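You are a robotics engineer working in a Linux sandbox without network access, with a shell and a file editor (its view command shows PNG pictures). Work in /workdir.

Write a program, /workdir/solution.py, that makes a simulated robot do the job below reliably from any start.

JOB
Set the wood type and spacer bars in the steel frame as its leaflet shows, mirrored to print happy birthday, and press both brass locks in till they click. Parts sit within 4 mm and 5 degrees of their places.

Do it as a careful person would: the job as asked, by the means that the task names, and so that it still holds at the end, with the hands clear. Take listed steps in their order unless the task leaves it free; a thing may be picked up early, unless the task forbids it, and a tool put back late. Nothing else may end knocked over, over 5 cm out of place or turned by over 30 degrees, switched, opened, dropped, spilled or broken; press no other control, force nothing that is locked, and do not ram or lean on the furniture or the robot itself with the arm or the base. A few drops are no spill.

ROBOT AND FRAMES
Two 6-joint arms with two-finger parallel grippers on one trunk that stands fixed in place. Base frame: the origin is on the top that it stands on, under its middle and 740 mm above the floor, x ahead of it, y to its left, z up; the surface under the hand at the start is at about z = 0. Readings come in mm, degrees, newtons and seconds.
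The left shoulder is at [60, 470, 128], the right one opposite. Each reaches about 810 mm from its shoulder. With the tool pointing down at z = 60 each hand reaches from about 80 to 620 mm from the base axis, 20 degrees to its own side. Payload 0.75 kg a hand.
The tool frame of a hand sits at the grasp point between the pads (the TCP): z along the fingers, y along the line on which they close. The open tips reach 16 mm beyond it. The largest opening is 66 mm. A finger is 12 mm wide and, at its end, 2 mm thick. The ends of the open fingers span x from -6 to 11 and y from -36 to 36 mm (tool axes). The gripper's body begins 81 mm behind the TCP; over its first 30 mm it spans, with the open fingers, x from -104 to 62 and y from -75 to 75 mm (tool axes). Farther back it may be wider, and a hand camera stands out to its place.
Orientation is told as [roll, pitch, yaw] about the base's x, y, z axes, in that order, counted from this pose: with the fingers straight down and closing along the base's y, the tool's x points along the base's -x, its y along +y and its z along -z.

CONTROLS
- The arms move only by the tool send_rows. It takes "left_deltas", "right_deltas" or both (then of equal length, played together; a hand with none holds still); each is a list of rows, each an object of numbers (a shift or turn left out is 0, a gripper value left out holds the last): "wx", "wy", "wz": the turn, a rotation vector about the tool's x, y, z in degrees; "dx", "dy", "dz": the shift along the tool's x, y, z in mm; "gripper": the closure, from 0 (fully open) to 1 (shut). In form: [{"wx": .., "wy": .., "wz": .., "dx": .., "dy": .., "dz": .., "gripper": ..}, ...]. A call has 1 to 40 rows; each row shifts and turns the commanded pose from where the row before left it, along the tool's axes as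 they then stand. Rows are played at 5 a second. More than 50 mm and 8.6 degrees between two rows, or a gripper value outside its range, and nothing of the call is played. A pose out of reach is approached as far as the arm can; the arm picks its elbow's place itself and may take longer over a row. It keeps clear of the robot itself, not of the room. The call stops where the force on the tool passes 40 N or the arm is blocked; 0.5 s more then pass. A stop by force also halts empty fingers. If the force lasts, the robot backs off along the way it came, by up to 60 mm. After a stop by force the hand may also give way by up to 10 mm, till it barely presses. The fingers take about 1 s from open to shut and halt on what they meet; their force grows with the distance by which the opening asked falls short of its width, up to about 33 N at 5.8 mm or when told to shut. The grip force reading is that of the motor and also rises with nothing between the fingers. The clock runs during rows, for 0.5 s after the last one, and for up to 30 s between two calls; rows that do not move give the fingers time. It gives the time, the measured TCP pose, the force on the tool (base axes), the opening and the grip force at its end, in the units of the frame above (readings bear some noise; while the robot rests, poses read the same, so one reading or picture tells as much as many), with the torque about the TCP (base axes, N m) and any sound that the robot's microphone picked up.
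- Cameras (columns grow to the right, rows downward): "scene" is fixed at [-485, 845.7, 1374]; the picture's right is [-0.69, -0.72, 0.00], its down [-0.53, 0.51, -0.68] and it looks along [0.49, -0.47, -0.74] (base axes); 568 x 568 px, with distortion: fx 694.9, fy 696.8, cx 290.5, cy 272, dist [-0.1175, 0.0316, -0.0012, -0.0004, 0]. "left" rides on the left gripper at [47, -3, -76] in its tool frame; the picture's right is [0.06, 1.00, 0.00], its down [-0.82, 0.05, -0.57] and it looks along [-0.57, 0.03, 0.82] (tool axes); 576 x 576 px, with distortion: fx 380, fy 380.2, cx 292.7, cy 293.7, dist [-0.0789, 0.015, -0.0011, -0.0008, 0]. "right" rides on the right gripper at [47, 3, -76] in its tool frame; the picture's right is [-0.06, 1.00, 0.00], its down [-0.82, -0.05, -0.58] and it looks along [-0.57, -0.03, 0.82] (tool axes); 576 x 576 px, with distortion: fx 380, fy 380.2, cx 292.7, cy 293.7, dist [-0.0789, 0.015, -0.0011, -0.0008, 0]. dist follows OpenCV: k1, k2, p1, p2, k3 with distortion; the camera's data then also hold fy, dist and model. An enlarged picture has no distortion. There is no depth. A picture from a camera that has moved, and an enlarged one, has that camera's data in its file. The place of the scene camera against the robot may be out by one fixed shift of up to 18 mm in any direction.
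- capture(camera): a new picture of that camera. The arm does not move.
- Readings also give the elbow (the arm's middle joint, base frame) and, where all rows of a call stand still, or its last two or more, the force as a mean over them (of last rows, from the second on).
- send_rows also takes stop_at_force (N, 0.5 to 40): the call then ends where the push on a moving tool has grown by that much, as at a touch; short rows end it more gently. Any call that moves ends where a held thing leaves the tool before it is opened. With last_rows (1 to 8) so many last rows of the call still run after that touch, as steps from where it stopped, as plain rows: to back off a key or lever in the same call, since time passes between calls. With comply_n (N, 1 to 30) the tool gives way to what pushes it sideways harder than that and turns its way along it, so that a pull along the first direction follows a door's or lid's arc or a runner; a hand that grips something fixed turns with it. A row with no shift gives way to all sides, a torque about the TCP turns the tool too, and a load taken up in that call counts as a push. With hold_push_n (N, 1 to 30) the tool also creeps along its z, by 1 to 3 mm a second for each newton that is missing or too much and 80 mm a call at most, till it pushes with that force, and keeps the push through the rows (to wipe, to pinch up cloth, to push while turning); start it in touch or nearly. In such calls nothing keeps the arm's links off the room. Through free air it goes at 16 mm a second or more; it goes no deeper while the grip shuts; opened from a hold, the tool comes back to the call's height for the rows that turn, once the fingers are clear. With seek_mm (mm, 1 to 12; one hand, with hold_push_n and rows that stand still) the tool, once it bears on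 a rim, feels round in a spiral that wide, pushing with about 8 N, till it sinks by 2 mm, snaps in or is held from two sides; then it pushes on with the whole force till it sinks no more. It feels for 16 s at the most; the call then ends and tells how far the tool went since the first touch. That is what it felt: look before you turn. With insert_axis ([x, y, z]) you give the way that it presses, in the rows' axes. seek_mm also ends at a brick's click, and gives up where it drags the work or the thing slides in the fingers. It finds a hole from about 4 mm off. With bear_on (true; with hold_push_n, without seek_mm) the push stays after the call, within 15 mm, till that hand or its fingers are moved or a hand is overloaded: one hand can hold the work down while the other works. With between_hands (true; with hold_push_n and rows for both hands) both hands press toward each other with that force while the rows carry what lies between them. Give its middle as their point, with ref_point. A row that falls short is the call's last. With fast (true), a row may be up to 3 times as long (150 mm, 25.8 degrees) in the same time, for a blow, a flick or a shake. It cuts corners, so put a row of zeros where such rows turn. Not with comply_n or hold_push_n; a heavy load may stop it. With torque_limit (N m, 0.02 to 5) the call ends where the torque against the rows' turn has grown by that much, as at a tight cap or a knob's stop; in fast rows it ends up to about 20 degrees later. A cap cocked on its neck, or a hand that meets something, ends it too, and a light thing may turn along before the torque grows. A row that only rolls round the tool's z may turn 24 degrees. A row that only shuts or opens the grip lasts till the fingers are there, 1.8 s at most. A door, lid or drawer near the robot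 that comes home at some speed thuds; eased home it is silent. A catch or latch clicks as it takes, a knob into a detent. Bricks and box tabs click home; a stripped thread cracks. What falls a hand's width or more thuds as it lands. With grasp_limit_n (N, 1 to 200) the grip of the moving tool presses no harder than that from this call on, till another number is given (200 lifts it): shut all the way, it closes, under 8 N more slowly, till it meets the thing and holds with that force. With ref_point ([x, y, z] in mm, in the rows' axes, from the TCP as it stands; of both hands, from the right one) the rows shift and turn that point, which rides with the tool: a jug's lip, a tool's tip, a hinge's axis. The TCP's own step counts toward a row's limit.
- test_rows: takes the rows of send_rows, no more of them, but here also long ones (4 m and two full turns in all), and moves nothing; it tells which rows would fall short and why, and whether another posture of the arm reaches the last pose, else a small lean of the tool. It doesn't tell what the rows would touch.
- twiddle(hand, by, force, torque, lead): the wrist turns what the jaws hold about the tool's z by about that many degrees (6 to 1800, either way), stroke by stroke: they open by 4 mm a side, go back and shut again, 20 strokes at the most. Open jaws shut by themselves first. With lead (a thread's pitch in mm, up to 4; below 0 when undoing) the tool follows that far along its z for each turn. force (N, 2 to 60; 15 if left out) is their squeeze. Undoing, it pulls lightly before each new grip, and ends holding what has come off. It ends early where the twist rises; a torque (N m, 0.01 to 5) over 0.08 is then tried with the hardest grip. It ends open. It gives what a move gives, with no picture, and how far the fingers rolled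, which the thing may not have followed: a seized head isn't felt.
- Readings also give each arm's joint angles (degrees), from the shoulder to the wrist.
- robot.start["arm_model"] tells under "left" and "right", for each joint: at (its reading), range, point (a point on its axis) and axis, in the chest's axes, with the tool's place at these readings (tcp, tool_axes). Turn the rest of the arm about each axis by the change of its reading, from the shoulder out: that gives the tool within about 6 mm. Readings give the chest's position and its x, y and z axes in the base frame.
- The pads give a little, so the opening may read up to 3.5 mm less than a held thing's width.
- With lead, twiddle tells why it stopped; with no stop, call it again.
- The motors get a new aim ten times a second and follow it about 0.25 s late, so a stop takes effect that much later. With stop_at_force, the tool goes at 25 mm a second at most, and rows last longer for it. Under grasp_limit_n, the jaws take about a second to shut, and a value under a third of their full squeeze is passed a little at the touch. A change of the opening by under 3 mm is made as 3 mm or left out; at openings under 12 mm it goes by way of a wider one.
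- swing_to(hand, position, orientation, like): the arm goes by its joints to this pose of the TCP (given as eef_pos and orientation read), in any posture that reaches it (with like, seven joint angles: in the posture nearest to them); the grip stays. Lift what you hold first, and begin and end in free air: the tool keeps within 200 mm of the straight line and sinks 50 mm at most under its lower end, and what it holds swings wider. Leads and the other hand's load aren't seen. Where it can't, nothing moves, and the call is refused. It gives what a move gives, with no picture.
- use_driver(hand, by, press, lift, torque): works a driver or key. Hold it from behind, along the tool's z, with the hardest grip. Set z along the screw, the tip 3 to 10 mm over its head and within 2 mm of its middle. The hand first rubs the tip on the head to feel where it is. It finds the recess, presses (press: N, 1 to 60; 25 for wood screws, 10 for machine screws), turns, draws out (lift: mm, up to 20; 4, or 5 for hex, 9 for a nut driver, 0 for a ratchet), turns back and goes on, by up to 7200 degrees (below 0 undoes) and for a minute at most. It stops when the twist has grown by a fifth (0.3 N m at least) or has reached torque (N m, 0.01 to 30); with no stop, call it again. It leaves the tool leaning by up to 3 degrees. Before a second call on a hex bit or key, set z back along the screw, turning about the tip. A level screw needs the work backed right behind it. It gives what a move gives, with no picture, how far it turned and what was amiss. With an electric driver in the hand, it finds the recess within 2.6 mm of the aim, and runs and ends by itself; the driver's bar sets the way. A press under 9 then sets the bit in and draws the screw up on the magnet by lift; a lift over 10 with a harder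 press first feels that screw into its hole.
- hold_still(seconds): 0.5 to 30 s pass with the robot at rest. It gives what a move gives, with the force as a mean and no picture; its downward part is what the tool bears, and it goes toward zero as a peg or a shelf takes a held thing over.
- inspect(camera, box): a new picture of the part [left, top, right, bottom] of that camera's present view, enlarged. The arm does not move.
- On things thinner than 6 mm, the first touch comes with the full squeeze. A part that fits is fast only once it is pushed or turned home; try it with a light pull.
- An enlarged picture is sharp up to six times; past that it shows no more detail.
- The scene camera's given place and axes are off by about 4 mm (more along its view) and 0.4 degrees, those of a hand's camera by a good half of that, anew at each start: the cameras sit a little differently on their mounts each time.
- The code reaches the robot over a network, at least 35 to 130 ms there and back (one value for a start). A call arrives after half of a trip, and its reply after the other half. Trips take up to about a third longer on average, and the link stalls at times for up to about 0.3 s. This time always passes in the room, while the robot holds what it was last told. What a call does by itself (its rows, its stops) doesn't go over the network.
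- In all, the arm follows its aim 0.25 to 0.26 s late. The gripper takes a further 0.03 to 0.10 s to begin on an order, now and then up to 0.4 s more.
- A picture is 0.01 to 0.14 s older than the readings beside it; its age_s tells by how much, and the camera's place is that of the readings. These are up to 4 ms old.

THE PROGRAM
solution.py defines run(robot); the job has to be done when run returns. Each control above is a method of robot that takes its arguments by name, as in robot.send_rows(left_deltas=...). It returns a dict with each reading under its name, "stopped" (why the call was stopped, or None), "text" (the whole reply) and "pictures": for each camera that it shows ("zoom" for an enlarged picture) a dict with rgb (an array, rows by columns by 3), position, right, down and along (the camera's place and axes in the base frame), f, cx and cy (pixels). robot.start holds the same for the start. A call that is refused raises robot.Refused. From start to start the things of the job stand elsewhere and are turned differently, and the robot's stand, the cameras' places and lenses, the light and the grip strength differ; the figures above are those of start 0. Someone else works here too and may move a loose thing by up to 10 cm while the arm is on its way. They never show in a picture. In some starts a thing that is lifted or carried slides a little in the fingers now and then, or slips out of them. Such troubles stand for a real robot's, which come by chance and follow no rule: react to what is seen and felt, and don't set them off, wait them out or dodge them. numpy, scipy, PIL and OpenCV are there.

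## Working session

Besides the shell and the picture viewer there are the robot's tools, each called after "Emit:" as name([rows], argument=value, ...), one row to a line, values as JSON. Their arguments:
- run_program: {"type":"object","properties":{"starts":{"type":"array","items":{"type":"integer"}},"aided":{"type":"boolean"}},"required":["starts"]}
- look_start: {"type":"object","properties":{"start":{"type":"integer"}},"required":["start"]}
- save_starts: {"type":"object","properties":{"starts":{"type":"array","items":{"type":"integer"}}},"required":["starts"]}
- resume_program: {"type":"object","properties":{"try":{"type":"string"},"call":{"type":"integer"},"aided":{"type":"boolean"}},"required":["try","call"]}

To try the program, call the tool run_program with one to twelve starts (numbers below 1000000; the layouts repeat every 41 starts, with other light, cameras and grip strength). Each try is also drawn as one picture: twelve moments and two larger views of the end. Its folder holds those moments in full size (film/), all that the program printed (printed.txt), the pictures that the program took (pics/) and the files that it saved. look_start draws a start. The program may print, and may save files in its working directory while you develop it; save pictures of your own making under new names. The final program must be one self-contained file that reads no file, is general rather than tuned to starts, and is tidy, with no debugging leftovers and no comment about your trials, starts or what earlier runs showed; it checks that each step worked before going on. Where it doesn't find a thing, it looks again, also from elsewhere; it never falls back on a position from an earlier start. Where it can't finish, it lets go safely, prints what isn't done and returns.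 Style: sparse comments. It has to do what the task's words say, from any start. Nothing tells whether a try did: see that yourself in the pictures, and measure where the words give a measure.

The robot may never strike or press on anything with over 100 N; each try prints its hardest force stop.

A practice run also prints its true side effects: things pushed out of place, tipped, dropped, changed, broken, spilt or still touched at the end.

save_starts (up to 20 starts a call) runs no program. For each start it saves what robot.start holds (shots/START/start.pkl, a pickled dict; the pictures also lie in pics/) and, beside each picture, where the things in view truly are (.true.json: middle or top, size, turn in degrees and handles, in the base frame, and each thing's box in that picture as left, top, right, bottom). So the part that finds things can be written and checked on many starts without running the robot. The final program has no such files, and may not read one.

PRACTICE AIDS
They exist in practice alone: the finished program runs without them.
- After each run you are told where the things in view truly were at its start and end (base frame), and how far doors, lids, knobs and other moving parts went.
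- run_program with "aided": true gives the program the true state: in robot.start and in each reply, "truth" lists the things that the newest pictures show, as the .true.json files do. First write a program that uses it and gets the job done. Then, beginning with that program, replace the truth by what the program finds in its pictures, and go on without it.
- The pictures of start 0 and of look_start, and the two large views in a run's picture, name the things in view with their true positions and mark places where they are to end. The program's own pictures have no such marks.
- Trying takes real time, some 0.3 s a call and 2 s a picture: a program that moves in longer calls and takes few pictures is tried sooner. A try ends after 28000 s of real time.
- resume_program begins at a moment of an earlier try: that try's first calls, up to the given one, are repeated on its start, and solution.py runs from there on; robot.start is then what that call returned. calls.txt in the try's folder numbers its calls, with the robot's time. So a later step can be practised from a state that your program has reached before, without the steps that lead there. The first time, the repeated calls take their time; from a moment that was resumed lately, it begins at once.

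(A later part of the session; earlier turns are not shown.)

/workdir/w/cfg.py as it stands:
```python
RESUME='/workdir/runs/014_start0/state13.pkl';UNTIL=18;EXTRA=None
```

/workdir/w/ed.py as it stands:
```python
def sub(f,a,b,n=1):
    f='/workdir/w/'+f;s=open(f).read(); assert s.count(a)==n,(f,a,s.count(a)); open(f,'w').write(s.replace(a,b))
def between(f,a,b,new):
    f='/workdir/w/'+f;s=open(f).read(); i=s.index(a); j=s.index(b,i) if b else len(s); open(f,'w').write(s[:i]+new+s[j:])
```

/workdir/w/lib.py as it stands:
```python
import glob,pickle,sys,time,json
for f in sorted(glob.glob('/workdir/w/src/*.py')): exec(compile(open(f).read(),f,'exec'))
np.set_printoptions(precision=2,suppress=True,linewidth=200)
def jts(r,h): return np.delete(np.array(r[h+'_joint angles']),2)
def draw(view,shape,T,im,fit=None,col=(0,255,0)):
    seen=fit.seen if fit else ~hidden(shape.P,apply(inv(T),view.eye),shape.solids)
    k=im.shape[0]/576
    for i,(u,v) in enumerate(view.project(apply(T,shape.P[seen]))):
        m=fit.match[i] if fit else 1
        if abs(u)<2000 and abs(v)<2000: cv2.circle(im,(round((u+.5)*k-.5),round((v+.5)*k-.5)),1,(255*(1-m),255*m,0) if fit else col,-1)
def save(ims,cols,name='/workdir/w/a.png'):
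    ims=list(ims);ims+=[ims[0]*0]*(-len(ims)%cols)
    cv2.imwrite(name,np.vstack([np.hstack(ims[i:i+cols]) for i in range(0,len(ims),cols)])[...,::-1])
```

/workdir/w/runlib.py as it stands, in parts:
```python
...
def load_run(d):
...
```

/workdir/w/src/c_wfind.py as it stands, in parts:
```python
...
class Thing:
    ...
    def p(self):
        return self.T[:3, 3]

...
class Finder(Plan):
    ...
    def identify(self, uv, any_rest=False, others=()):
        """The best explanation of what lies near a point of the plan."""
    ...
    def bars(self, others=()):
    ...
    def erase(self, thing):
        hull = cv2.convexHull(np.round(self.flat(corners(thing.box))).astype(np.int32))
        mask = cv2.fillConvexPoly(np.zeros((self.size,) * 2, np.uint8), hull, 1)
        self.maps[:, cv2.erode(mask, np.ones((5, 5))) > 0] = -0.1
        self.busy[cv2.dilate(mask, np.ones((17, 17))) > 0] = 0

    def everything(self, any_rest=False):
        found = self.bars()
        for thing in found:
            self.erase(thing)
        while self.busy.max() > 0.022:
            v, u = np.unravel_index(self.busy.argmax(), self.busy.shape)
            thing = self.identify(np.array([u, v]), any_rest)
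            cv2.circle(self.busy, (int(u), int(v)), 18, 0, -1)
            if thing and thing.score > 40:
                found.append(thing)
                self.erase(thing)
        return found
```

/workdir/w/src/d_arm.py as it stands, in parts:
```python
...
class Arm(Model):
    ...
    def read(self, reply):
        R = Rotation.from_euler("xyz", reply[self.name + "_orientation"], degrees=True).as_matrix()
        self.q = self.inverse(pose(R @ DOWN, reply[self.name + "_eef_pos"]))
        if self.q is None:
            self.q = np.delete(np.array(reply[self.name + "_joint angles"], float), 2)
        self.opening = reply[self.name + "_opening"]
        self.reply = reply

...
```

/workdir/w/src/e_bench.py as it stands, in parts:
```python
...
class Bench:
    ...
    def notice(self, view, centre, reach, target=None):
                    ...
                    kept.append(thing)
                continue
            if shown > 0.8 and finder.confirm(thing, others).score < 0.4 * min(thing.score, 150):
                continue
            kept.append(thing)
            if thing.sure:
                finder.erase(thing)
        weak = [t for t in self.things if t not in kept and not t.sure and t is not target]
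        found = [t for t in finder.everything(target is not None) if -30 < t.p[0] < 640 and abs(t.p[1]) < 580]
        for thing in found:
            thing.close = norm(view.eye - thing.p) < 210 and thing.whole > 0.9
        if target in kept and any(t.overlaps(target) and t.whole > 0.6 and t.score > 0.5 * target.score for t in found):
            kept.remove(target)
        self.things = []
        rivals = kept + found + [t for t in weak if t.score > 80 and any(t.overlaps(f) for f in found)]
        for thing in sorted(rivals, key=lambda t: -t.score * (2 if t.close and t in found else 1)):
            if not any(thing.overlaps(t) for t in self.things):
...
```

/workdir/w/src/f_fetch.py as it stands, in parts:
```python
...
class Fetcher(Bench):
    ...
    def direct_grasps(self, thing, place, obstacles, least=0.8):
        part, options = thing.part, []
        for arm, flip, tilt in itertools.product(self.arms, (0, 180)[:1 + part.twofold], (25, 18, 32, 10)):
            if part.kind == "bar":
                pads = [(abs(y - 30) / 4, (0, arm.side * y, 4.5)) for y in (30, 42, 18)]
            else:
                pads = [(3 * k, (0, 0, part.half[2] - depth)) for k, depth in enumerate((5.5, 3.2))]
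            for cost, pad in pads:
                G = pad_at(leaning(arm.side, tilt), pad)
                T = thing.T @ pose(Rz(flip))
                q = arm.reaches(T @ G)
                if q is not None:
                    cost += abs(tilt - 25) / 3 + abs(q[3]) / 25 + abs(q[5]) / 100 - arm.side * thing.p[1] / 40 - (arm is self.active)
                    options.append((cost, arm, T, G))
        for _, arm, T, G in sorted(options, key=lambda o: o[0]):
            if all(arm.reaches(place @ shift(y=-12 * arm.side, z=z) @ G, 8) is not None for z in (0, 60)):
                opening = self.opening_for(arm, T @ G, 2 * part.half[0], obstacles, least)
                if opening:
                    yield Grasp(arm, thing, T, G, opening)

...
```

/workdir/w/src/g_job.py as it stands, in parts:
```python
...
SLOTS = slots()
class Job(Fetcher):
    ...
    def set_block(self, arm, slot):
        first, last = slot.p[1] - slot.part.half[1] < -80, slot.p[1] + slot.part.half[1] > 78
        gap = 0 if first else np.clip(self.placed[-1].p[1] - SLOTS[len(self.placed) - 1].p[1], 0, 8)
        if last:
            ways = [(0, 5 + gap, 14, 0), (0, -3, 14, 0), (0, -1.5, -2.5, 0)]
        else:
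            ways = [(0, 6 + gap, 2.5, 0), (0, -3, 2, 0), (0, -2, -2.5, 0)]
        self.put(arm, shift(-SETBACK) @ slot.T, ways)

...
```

```bash
cd /workdir/w; python3 - <<'E'
from ed import *
between('src/c_wfind.py','    def everything',None,'''    def everything(self, any_rest=False, seeds=()):
        found = self.bars()
        for thing in found:
            self.erase(thing)
        seeds = [np.round(p[:2] - self.origin).astype(int) for p in seeds]
        while seeds or self.busy.max() > 0.022:
            uv = seeds.pop() if seeds else np.array(np.unravel_index(self.busy.argmax(), self.busy.shape)[::-1])
            thing = self.identify(uv, any_rest)
            cv2.circle(self.busy, uv.tolist(), 18, 0, -1)
            if thing and thing.score > 25 and not thing.sure and np.abs(thing.p[:2] - self.origin - uv).max() > 10:
                again = self.identify(np.round(thing.p[:2] - self.origin), any_rest)
                thing = again if again and again.score > thing.score else thing
            if thing and thing.score > 40:
                found.append(thing)
                self.erase(thing)
        return found
''')
sub('src/e_bench.py',"        found = [t for t in finder.everything(target is not None) if","        seeds = [target.p] if target and target.part.kind != \"bar\" else []\n        found = [t for t in finder.everything(target is not None, seeds) if")
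sub('src/f_fetch.py',"enumerate((5.5, 3.2))","enumerate((4.8, 2.8))")
sub('src/g_job.py',"np.clip(self.placed[-1].p[1] - SLOTS[len(self.placed) - 1].p[1], 0, 8)","float(np.clip(self.placed[-1].p[1] - SLOTS[len(self.placed) - 1].p[1], 0, 8))")
E
echo "RESUME='/workdir/runs/015_start0/state14.pkl';UNTIL=19;EXTRA=None" > cfg.py; python3 build.py dev.py cfg.py
```

```text
(no output)
```

Emit:
resume_program(try="runs/015_start0", call=358)

```text
start 0: the program ran to its end; ended at 1254 s after 165 calls; force stops 0; side effects: type lock2 is still touched; picture: runs/017_start0/film.png
truly, at the start (base frame, mm): steel type frame middle [325.0, 0.0, 17.0], turned -90.0 degrees; flower block middle [470.0, -24.0, 21.0], turned 157.0 degrees; letter h block middle [214.0, -128.0, 21.0], turned -82.0 degrees; letter a block middle [279.0, 426.0, 12.0], turned -93.0 degrees; letter p block middle [479.0, -337.0, 21.0], turned 104.0 degrees; letter p block middle [295.0, -131.0, 21.0], turned 142.0 degrees; letter y block middle [196.0, -232.0, 21.0], turned 42.0 degrees; flower block middle [482.0, 107.0, 21.0], turned -151.0 degrees; letter b block middle [247.0, -213.0, 21.0], turned -87.0 degrees; letter i block middle [330.0, 380.0, 21.0], turned -34.0 degrees; letter r block middle [439.0, -222.0, 21.0], turned 151.0 degrees; letter t block middle [155.0, 201.0, 12.0], turned -92.0 degrees; letter h block middle [493.0, 41.0, 21.0], turned 61.0 degrees; letter d block middle [136.0, 304.0, 12.0], turned -80.0 degrees; letter a block middle [124.0, -134.0, 12.0], turned 67.0 degrees; letter y block middle [378.0, 390.0, 21.0], turned 46.0 degrees
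truly, at the end (base frame, mm): steel type frame middle [325.0, -1.0, 17.0], turned -90.0 degrees; flower block middle [358.0, -69.0, 25.0], turned -90.0 degrees; letter h block middle [358.0, -43.0, 25.0], turned 90.0 degrees; letter a block middle [307.0, 48.0, 25.0], turned -90.0 degrees; letter p block middle [358.0, 21.0, 25.0], turned -90.0 degrees; letter p block middle [358.0, 1.0, 25.0], turned -90.0 degrees; letter y block middle [307.0, 70.0, 25.0], turned -90.0 degrees; flower block middle [358.0, 66.0, 25.0], turned 90.0 degrees; letter b block middle [307.0, -72.0, 25.0], turned -90.0 degrees; letter i block middle [307.0, -56.0, 25.0], turned 90.0 degrees; letter r block middle [307.0, -39.0, 25.0], turned -90.0 degrees; letter t block middle [307.0, -19.0, 25.0], turned -90.0 degrees; letter h block middle [307.0, 2.0, 25.0], turned 90.0 degrees; letter d block middle [306.0, 24.0, 25.0], turned -90.0 degrees; letter a block middle [358.0, -20.0, 25.0], turned -90.0 degrees; letter y block middle [358.0, 42.0, 25.0], turned -90.0 degrees
   [-1.7  0.6 -0.  -0.  -0.1  0.8] I 0.80 n48 free 0.82 [ 0.2 -0.2 -0.5 -0.7 -0.6 -0.4]
      [-0.3 -0.2  0.  -0.  -0.1 -0.4] B 0.72 n85 free 0.78 [-0.3  0.2  1.5 -0.3 -0.8  0.2]
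  [452] inspect bar@[327, 406, 7] 315/126 -> None
  [456] inspect bar@[327, 406, 7] 315/126 -> None
  [458] inspect bar@[502, 290, 17] 535/214 -> bar@[502, 289, 16] 550/220
  [463] pick left True open 15.9/17.0 tilt 26 q [ 8. 19. 95. 27. 61. 99.] 
  [465] sight F [324.2  -2.7   8.9   0.   -0.   -0.4] G [-0.2  0.4  0.1] pad [ 0.3 28.7  1.9] q0.79
      [-4.7  2.7 29.4  8.1  0.1  0.1] (-4, 3, 30, 8)
      [-4.5  4.  23.9  7.9  0.1 -0.1] (-4, 4, 24, 8)
      [-0.7  4.7 22.9  8.   0.1 -0.1] (1.5, 4, 24, 8)
      [-0.9  3.  14.4  8.   0.1 -0.2] (1, 4, 14, 8)
      [-0.5  0.2 14.6  8.2  0.3 -0.1] (1, -2.5, 14, 8)
  [473] sight F [324.2  -2.2   9.2   0.   -0.2  -0.3] None
      [-1.2  0.4 -0.  -0.  -0.   0.1] bar 0.74 n71 free 0.89 [ 0.1  2.1 -4.7 -0.3 -1.5 -0. ]
== step 18 call 473 t 1117.3 cpu 32
  [476] inspect lock_@[375, -125, 13] 259/4 -> lock_@[374, -125, 14] 264/39
  [480] pick right True open 20.9/22.0 tilt 0 q [  48.   24.   84.    1.   72. -148.] rest [ 301.9 -191.9   15.5]
  [487] inspect lock_@[343, -351, 17] 253/2 -> lock_@[343, -349, 16] 224/35
  [491] pick right True open 43.9/45.0 tilt 39 q [ 38.  18. 103. -21.  92. -32.] rest [ 376.9 -241.9   20. ]
  [498] inspect lock_@[302, -192, 16] 100/0 -> lock_@[302, -192, 13] 287/20
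  [502] pick right True open 43.9/45.0 tilt 0 q [ 50.   7. 108.   0.  64. -88.] rest [ 276.9 -191.9   15.5]
  [509] inspect lock@[378, -242, 19] 186/1 -> lock_@[379, -242, 18] 153/5
  [511] inspect lock_@[379, -242, 18] 153/5 -> lock_@[377, -242, 19] 162/6
  [513] inspect lock_@[277, -192, 16] 100/0 -> lock_@[277, -190, 15] 285/19
  [518] pick right True open 43.9/45.0 tilt 34 q [  63.  -10.  137.  -39.   29. -118.] rest [ 276.9 -191.9   20. ]
Traceback (most recent call last):
  File "solution.py", line 1591, in run
    job.advance()
    ~~~~~~~~~~~^^
  File "solution.py", line 1528, in advance
    arm = self.fetch(slot.part.name, self.frame @ slot.T)
  File "solution.py", line 1385, in fetch
    self.set_down(grasp.arm, grasp.rest)
    ~~~~~~~~~~~~~^^^^^^^^^^^^^^^^^^^^^^^
  File "solution.py", line 1358, in set_down
    arm.settle([above(T @ arm.held.G, 12)], 3)
    ~~~~~~~~~~^^^^^^^^^^^^^^^^^^^^^^^^^^^^^^^^
  File "solution.py", line 868, in settle
    raise Mishap("something is in the hand's way")
<run_path>.Mishap: something is in the hand's way
```

```bash
cd /workdir; head -62 runs/017_start0/printed.txt | cut -c1-170 | grep -v "^      \[.*(0"; cd w; cat > x1.py <<'E'
exec(open('/workdir/w/runlib.py').read())
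V,M=load_run('/workdir/runs/017_start0')
print(list(V))
save([V[n].rgb for n in (465,473,487,493,509,511)]+[V[n].rgb for n in list(V)[-2:]],4)
E
python3 x1.py
```

```text
== step 14 call 358 t 832.3 cpu 1
  [363] inspect D@[138, 304, 9] 174/49 -> D@[138, 305, 9] 192/75
  [369] pick left True open 32.9/34.0 tilt 1 q [ 65. -26. 143.  -2.  64. -10.] rest [301.9 183.1  19. ]
  [377] inspect D@[302, 183, 19] 100/0 -> D@[302, 182, 20] 240/96
  [381] pick left True open 32.9/34.0 tilt 25 q [ 47.  -5. 127.   8.  35. 166.] 
  [383] sight F [325.5  -2.6  11.   -0.1  -0.3  -0.4] G [ 0.4 -0.9  0. ] pad [0.2 0.4 3.7] q0.72
  [389] sight F [323.8  -2.4   9.4  -0.   -0.2  -0.2] None
      [-6.3  0.4  0.   0.   0.  -0. ] D 0.82 n116 free 0.81 [ 0.  -0.1  0.5 -0.1 -0.   0.2]
== step 15 call 389 t 898.7 cpu 8
  [391] inspect flower_@[282, 422, 12] 180/29 -> H_@[282, 424, 12] 133/6
  [396] pick left True open 32.9/34.0 tilt 39 q [-21.  -7. 139.  36.  72.  51.] rest [301.9 183.1  20. ]
  [403] inspect H_@[302, 183, 20] 100/0 -> A@[298, 184, 18] 136/54
  [407] pick left True open 32.9/34.0 tilt 25 q [43. 23. 88. 10. 92. 32.] 
  [409] sight F [323.7  -2.2   9.    0.   -0.1  -0.1] G [ 0.4 -0.7 -0.3] pad [ 0.1 -1.9  2.6] q0.72
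  [415] sight F [323.7  -2.    9.2   0.   -0.2  -0.2] None
      [-9.3 -0.  -0.  -0.  -0.   0.1] A 0.70 n117 free 0.73 [ 0.1 -0.3  0.2 -1.1 -0.6 -0.1]
== step 16 call 415 t 965.6 cpu 15
  [418] inspect Y@[195, -232, 19] 167/62 -> Y@[196, -233, 21] 191/76
  [421] pick right True open 32.9/34.0 tilt 25 q [ 55.   7. 111.   7.  86.  10.] 
  [423] sight F [323.4  -2.9   9.1  -0.2   0.1  -0.1] G [ 1.  -0.7  0.4] pad [0.8 0.1 3.3] q0.71
  [429] sight F [323.4  -2.9   9.2  -0.2   0.1  -0.2] None
      [-11.1   0.2   0.1   0.   -0.    0.4] Y 0.79 n95 free 0.86 [ 0.7  0.1  1.9  0.9 -4.2 -0.1]
== step 17 call 429 t 1000.6 cpu 19
  [431] sight F [323.4  -3.7   7.9   0.1   0.3  -0.2] None
      [-0.6  1.5  0.2  0.   0.   0. ] push 3.5 [-2.3, 0.1, 0.4]
      [-0.7  1.4  0.   0.   0.   0. ] push 6.5 [-2.4, -2.3, -0.6]
      [-0.7  1.7  0.9  0.   0.   0. ] push 3.5 [-1.0, -0.1, 0.5]
      [-0.7  2.2  0.6  0.   0.   0. ] push 6.5 [-2.5, -1.1, -0.7]
      [-0.6  0.7 -0.3  0.   0.   0. ] push 3.5 [-1.0, -0.7, -0.1]
      [-0.5  4.   0.4  0.   0.   0. ] push 6.5 [-2.2, 1.3, 0.7]
      [-0.6  0.6  0.   0.   0.   0. ] push 3.5 [-1.6, -2.0, -0.8]
      [-0.4  2.  -0.8  0.   0.   0. ] push 6.5 [-3.0, -0.9, 0.2]
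      [-0.2  2.2 -0.2  0.   0.   0. ] push 3.5 [-1.4, 1.8, -0.4]
      [ 0.   1.5 -1.   0.   0.   0. ] push 6.5 [-3.2, 0.9, -0.5]
      [ 0.   2.4 -0.4  0.   0.   0. ] push 3.5 [-1.5, 1.6, 0.2]
      [ 0.2  0.7 -0.6  0.   0.   0. ] push 3.5 [-2.5, -0.7, 0.3]
      [-0.  -0.2 -1.   0.   0.   0. ] push 3.5 [0.1, -0.7, -1.0]
      [ 0.3  1.1 -1.2  0.   0.   0. ] push 6.5 [-1.8, -0.7, 0.0]
  [449] sight F [324.6  -3.2   8.2   0.1   0.3  -0.2] None
      [-1.8  0.7 -0.   0.1 -0.1 -0.7] Y 0.73 n122 free 0.73 [-0.1 -0.1  0.6  2.2 -0.9  0.2]
      [-0.7 -0.2  0.1 -0.  -0.1  0.2] A 0.71 n119 free 0.73 [-0.5  0.1  1.3  3.6 -0.5  1.2]
      [-1.1 -0.7  0.   0.  -0.1 -0.4] D 0.67 n124 free 0.69 [-0.2 -0.2  0.8 -2.3 -0.7 -1.5]
      [-0.9 -0.6  0.  -0.  -0.1 -1. ] H 0.70 n126 free 0.74 [-0.2 -0.6  0.7 -2.  -0.6 -0.2]
      [-0.8 -0.5  0.  -0.1 -0.1  0. ] T 0.70 n100 free 0.71 [-0.1 -0.2  0.5 -0.7 -0.5 -0.4]
      [-0.3 -0.3  0.   0.  -0.1 -0.8] R 0.71 n100 free 0.78 [ 0.3 -0.4 -0.5 -1.6 -0.6 -0.1]
      [-1.7  0.6 -0.  -0.  -0.1  0.8] I 0.80 n48 free 0.82 [ 0.2 -0.2 -0.5 -0.7 -0.6 -0.4]
      [-0.3 -0.2  0.  -0.  -0.1 -0.4] B 0.72 n85 free 0.78 [-0.3  0.2  1.5 -0.3 -0.8  0.2]
  [452] inspect bar@[327, 406, 7] 315/126 -> None
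  [456] inspect bar@[327, 406, 7] 315/126 -> None
  [458] inspect bar@[502, 290, 17] 535/214 -> bar@[502, 289, 16] 550/220
  [463] pick left True open 15.9/17.0 tilt 26 q [ 8. 19. 95. 27. 61. 99.] 
  [465] sight F [324.2  -2.7   8.9   0.   -0.   -0.4] G [-0.2  0.4  0.1] pad [ 0.3 28.7  1.9] q0.79
      [-4.7  2.7 29.4  8.1  0.1  0.1] (-4, 3, 30, 8)
[363, 372, 377, 383, 389, 391, 398, 403, 409, 415, 418, 423, 429, 431, 449, 452, 454, 456, 458, 465, 473, 476, 482, 487, 493, 498, 504, 509, 511, 513, 520]
```

View /workdir/w/a.png

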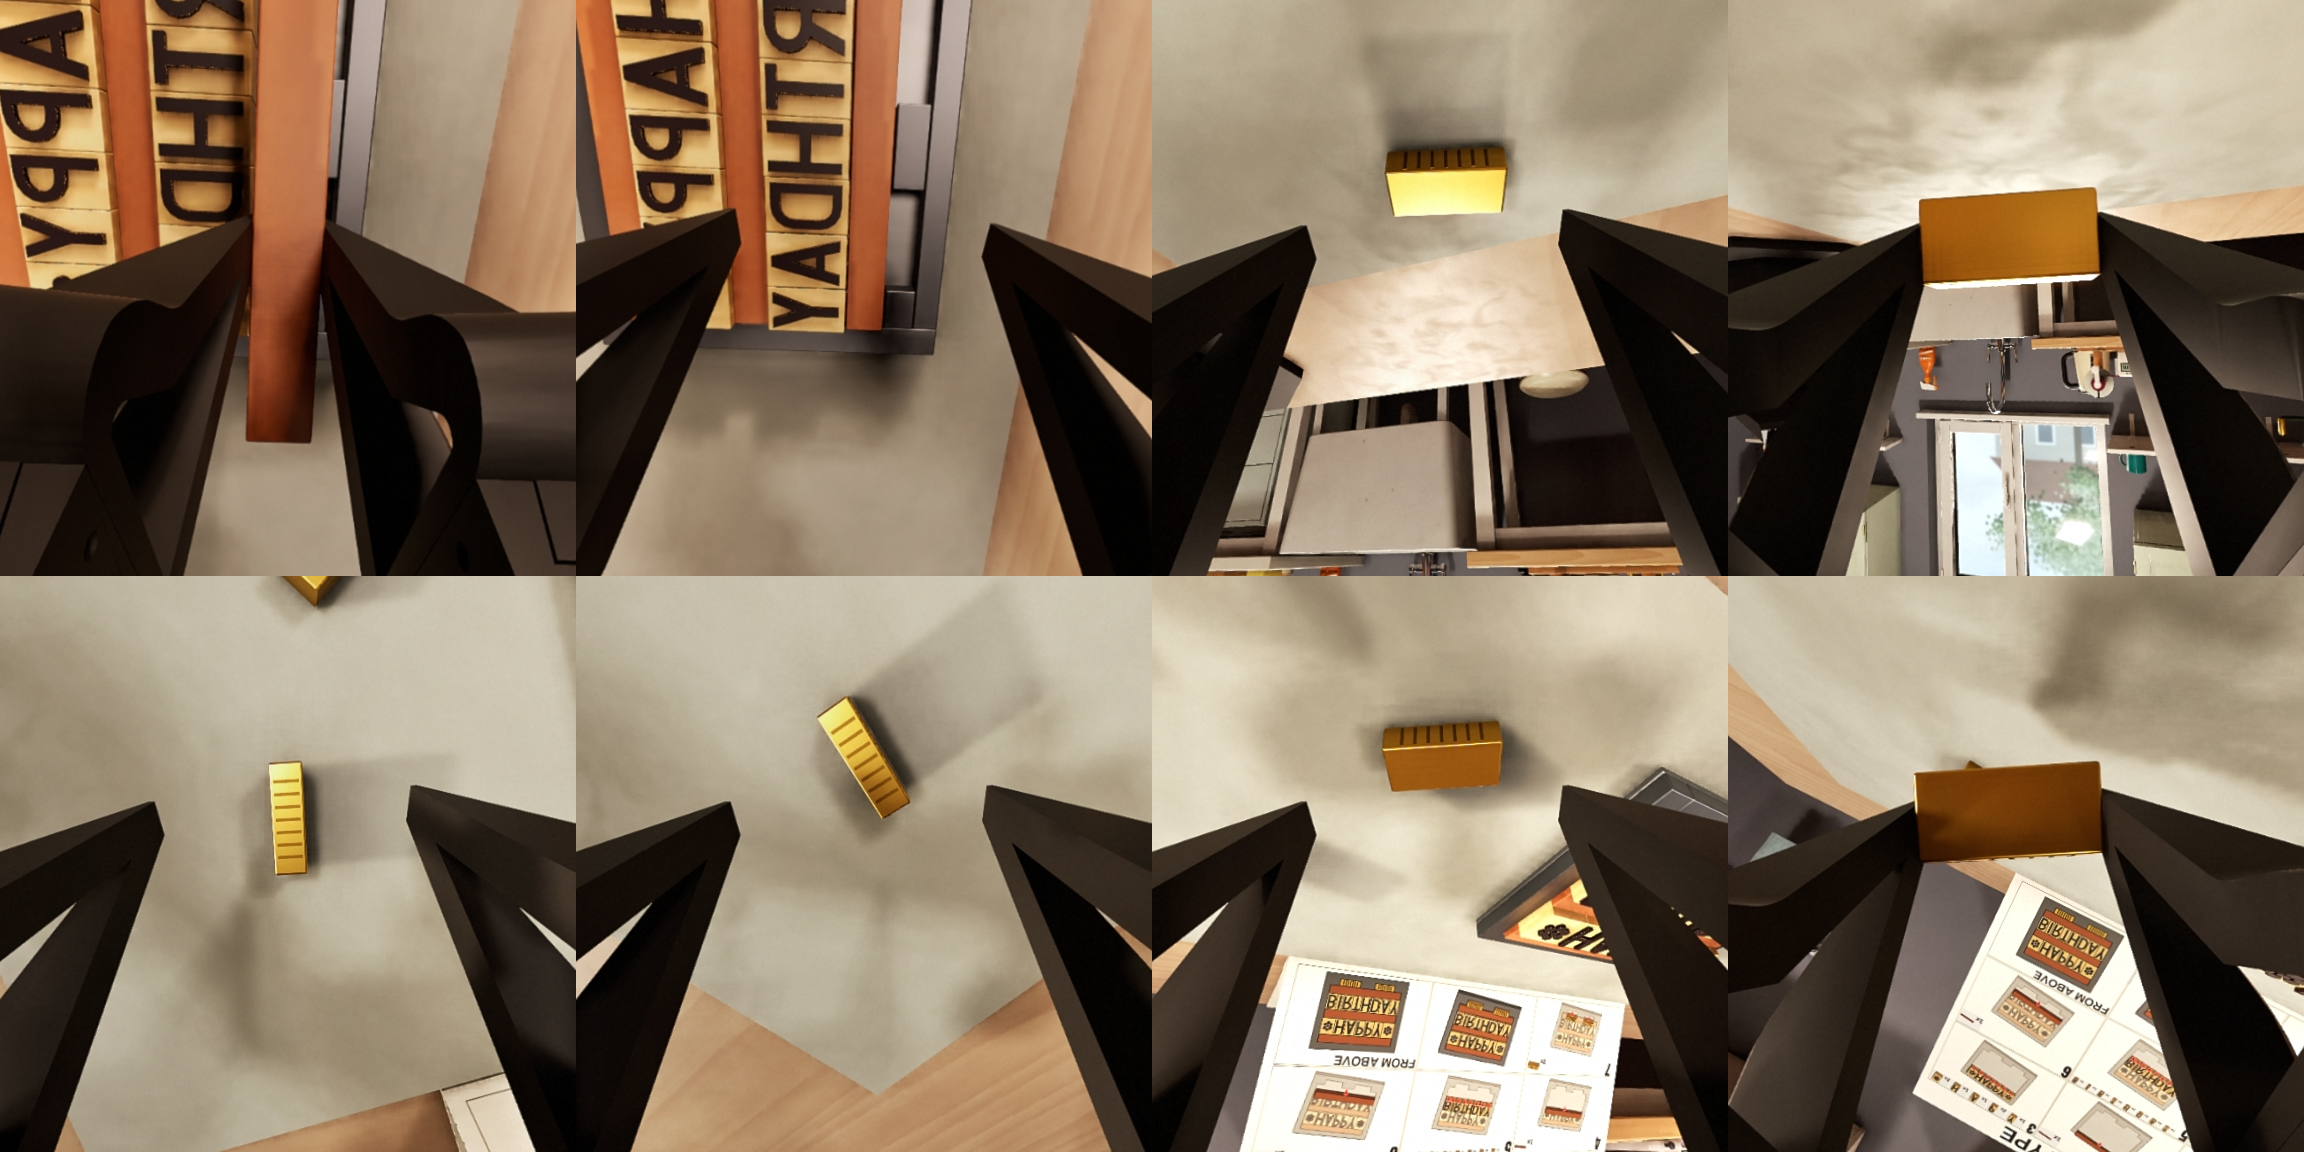

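```bash
cd /workdir; wc -l w/src/*.py; cat w/src/a_geom.py w/src/b_shapes.py
```

```text
  128 w/src/a_geom.py
  135 w/src/b_shapes.py
  169 w/src/c_view.py
  209 w/src/c_wfind.py
  241 w/src/d_arm.py
  262 w/src/e_bench.py
  242 w/src/f_fetch.py
  143 w/src/g_job.py
 1529 total
import copy
import itertools

import cv2
import numpy as np
from numpy.lib.stride_tricks import sliding_window_view
from numpy.linalg import inv, norm
from scipy.spatial.transform import Rotation

cv2.setNumThreads(1)


class Failure(Exception):
    """The job cannot be finished."""


class Mishap(Exception):
    """A step went wrong and is to be tried again."""


def Rx(deg):
    c, s = np.cos(np.radians(deg)), np.sin(np.radians(deg))
    return np.array([[1, 0, 0], [0, c, -s], [0, s, c]])


def Ry(deg):
    c, s = np.cos(np.radians(deg)), np.sin(np.radians(deg))
    return np.array([[c, 0, s], [0, 1, 0], [-s, 0, c]])


def Rz(deg):
    c, s = np.cos(np.radians(deg)), np.sin(np.radians(deg))
    return np.array([[c, -s, 0], [s, c, 0], [0, 0, 1]])


EYE = np.eye(3)
DOWN = np.diag([-1.0, 1.0, -1.0])


def pose(R=EYE, p=(0, 0, 0)):
    T = np.eye(4)
    T[:3, :3], T[:3, 3] = R, p
    return T


def shift(x=0, y=0, z=0):
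    return pose(EYE, (x, y, z))


def apply(T, P):
    return np.asarray(P, float) @ T[:3, :3].T + T[:3, 3]


def turn(deg):
    return cv2.Rodrigues(np.radians(np.asarray(deg, float)))[0]


def twist(v):
    return pose(turn(v[3:]), v[:3])


def untwist(T):
    return np.r_[T[:3, 3], Rotation.from_matrix(T[:3, :3]).as_rotvec(degrees=True)]


def heading(T):
    return np.degrees(np.arctan2(T[1, 0] - T[0, 1], T[0, 0] + T[1, 1]))


def level(T, z):
    return pose(Rz(heading(T)), (*T[:2, 3], z))


def unit(v):
    return v / (norm(v, axis=-1, keepdims=True) + 1e-12)


def angle(a, b):
    return np.degrees(np.arccos(np.clip(unit(a) @ unit(b), -1, 1)))


def span(x0, x1, y0, y1, z0, z1):
    """A box as (pose, half sizes)."""
    return shift((x0 + x1) / 2, (y0 + y1) / 2, (z0 + z1) / 2), np.abs([x1 - x0, y1 - y0, z1 - z0]) / 2


def moved(T, boxes):
    return [(T @ B, half) for B, half in boxes]


def grid(*axes):
    return np.array(list(itertools.product(*axes)), float)


CORNERS = grid(*[(-1, 1)] * 3)


def corners(box):
    return apply(box[0], CORNERS * box[1])


def distance(P, box):
    """Signed distance of points from a box."""
    d = np.abs((P - box[0][:3, 3]) @ box[0][:3, :3]) - box[1]
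    return norm(np.maximum(d, 0), axis=-1) + np.minimum(d.max(-1), 0)


def hidden(P, eye, boxes):
    out = np.zeros(len(P), bool)
    for T, half in boxes:
        a = (P - T[:3, 3]) @ T[:3, :3]
        d = (eye - P) @ T[:3, :3] + 1e-9
        t1, t2 = (0.15 - half - a) / d, (half - 0.15 - a) / d
        near, far = np.minimum(t1, t2).max(1), np.maximum(t1, t2).min(1)
        out |= (near < far) & (far > 0) & (near < 1)
    return out


def along(segments, step):
    """Points and directions sampled along line segments."""
    P, D = [], []
    for a, b in np.asarray(segments, float):
        n = max(1, round(norm(b - a) / step))
        P.append(a + np.outer((np.arange(n) + 0.5) / n, b - a))
        D.append(np.tile(unit(b - a), (n, 1)))
    return np.vstack(P), np.vstack(D)




# Measures in mm. A part's x runs up its letter, its z out of its face; its origin is the body's middle.
ROWS = (("flower", "Y", "P", "P", "A", "H", "flower"), ("Y", "A", "D", "H", "T", "R", "I", "B"))
WIDTHS = dict(flower=28, H=22, A=24, P=20, Y=20, B=21, I=12, R=22, T=19, D=22)
SLAB = 9.0
FLOOR, RIM = 5.0, 15.0
FAR, SIDE, TEETH, NEAR, NOTCH = 66.7, 82.0, -54.7, -68.8, (17.0, 63.0)
OUTER = (80.6, 96.0)
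WOOD, INK, BRASS, ORANGE = range(8, 12)


def bowl(stem, tip, top, bottom):
    r = min((top - bottom) / 2, 8.5)
    a = np.radians(np.arange(0, 181, 12))
    arc = np.column_stack([tip + r * (1 - np.sin(a)), np.where(a < np.pi / 2, top - r, bottom + r) + r * np.cos(a)])
    return [(stem, top), *arc, (stem, bottom)]


def stem(u):
    return [(u, -18), (u, 18)]


GLYPHS = dict(
    H=[stem(-7.1), stem(7.1), [(-7, 0), (7, 0)]],
    I=[stem(0)],
    T=[stem(0), [(-9, 12.6), (9, 12.6)]],
    Y=[[(-7, 18), (0, -2), (7, 18)], [(0, -2), (0, -18)]],
    A=[[(-8.5, -18), (0, 16), (8.5, -18)], [(-5, -6.2), (5, -6.2)]],
    P=[stem(6), bowl(6, -5.7, 12.6, -1.6)],
    R=[stem(7), bowl(7, -6.7, 12.6, -0.5), [(-0.3, -0.5), (-7.7, -18)]],
    B=[stem(6.5), bowl(6.5, -5.5, 12.6, 0.6), bowl(6.5, -6.5, 0.6, -12.6)],
    D=[stem(7), bowl(7, -7, 12.6, -12.6)],
)


def ink_of(name, half, k=8):
    """The dark marks on a part's face, drawn at k pixels per mm as seen from above."""
    mid = np.array([half[1], half[0]]) * k
    im = np.zeros((2 * mid[::-1]).astype(int) + 1, np.uint8)

    def px(uv):
        return np.round(mid + np.multiply(uv, (k, -k))).astype(np.int32)

    if name == "flower":
        for r, size, a in [(0, 2.7, 0)] + [(7.1, 3.15, np.radians(30 + 60 * i)) for i in range(6)]:
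            cv2.circle(im, px((r * np.cos(a), r * np.sin(a))).tolist(), round(size * k), 1, -1)
    elif name == "lock":
        for u in range(-15, 16, 5):
            cv2.rectangle(im, px((u - 0.6, -5)).tolist(), px((u + 0.6, 5)).tolist(), 1, -1)
    elif name in GLYPHS:
        cv2.polylines(im, [px(line) for line in GLYPHS[name]], False, 1, round(3.7 * k))
        im[:5 * k // 2] = im[-5 * k // 2:] = im[:, :2 * k] = im[:, -2 * k:] = 0
    return im, lambda p: ((mid - p) / k)[..., ::-1]


class Shape:
    """A thing's edges (points P, directions D) and its solid boxes."""

    def __init__(self, segments, solids, step):
        self.P, self.D = along(segments, step)
        self.solids = solids


class Part(Shape):
    def __init__(self, name, size, relief, colour):
        self.name, self.half, self.relief = name, np.array(size) / 2, relief
        self.kind = name if name in ("bar", "lock") else "block"
        self.twofold = name in ("flower", "H", "I", "bar", "lock")
        self.bulk = shift(z=relief / 2), self.half + (0, 0, relief / 2)
        ends = CORNERS * self.half
        segments = [(a, b) for a, b in itertools.combinations(ends, 2) if (a != b).sum() == 1]
        super().__init__(segments, [(shift(), self.half)], 4 if name == "bar" else 2)
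        self.rim = along(segments, 8 if name == "bar" else 4)
        self.body = len(self.P)
        ink, to_mm = ink_of(name, self.half)
        top = self.half[2] + relief
        for c in cv2.findContours(ink, cv2.RETR_LIST, cv2.CHAIN_APPROX_NONE)[0]:
            xy = to_mm(c[:, 0])
            d = np.roll(xy, -5, 0) - np.roll(xy, 5, 0)
            keep = [i for i in range(8, len(xy), 20) if norm(d[i]) > 1.1]
            self.P = np.vstack([self.P, np.column_stack([xy[keep], np.full(len(keep), top)])])
            self.D = np.vstack([self.D, np.column_stack([unit(d[keep]), np.zeros(len(keep))])])
        spots = []
        for axis, s in itertools.product(range(3), (-1, 1)):
            if (axis, s) == (2, 1) and ink.any():
                continue
            grids = [np.linspace(-h + 2.5, h - 2.5, max(2, round(h / 4))) for h in self.half]
            grids[axis] = [s * self.half[axis]]
            face = list(itertools.product(*grids))
            spots += [(*p, *(s * EYE[axis]), 4 * self.half.prod() / self.half[axis] / len(face), colour) for p in face]
        for area, z, kind, least in ((ink, top, INK, 9), (1 - ink, top - relief / 3, colour, 11)) if ink.any() else ():
            depth = cv2.distanceTransform(np.pad(area, 1), cv2.DIST_L2, 3)[1:-1, 1:-1]
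            found = []
            while depth.max() >= min(least, 1.2 * 8 * relief + 1):
                v, u = np.unravel_index(depth.argmax(), depth.shape)
                found.append(to_mm(np.array([u, v])))
                cv2.circle(depth, (int(u), int(v)), 30, 0, -1)
            spots += [(*p, z, 0, 0, 1, area.sum() / 64 / len(found), kind) for p in found]
        self.spots = np.array(spots)
        uv = grid(*(np.arange(12, n - 8, 10) for n in ink.shape[::-1])).astype(int)
        self.pattern = cv2.blur(ink.astype(np.float32), (7, 7))[uv[:, 1], uv[:, 0]]
        self.face = np.column_stack([to_mm(uv), np.full(len(uv), top)])

    def drop(self, R):
        """How far the part reaches below its origin when turned by R."""
        return -corners((pose(R) @ self.bulk[0], self.bulk[1]))[:, 2].min()


def frame_shape():
    (X, Y), (n0, n1) = OUTER, NOTCH
    half = [(FAR, SIDE), (TEETH, SIDE), (TEETH, n1), (NEAR, n1), (NEAR, n0), (TEETH, n0)]
    inner = half + [(x, -y) for x, y in half[::-1]]
    segments = []
    for ring, low in (([(X, Y), (X, -Y), (-X, -Y), (-X, Y)], 0), (inner, FLOOR)):
        segments += [((*a, z), (*b, z)) for a, b in zip(ring, ring[1:] + ring[:1]) for z in (low, RIM)]
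    walls = [(FAR, X, -Y, Y), (-X, NEAR, -Y, Y), (-X, X, SIDE, Y), (-X, X, -Y, -SIDE),
             (-X, TEETH, -n0, n0), (-X, TEETH, n1, Y), (-X, TEETH, -Y, -n1)]
    return Shape(segments, [span(*w, 0, RIM) for w in walls] + [span(-X, X, -Y, Y, 0, FLOOR)], 4)


def finger_shape(opening, length=45):
    segments = []
    for s in (-1, 1):
        y, z = s * opening / 2, 16 - length
        back = y + s * 0.04 * length
        segments += [((-1.5, y, 16), (8.6, y, 16)), ((-1.5, y, 16), (-1.5 - 0.17 * length, back, z)),
                     ((8.6, y + s * 1.5, 16), (8.6 + 0.24 * length, y + s * (1.5 + 0.32 * length), z))]
    return Shape(segments, [], 1.5)


FRAME = frame_shape()
PARTS = {name: Part(name, (34, w, 20), 3, WOOD) for name, w in WIDTHS.items()}
PARTS["bar"] = Part("bar", (17, 162, 15), 0, ORANGE)
PARTS["lock"] = Part("lock", (13, 45, 22), 0.3, BRASS)
```

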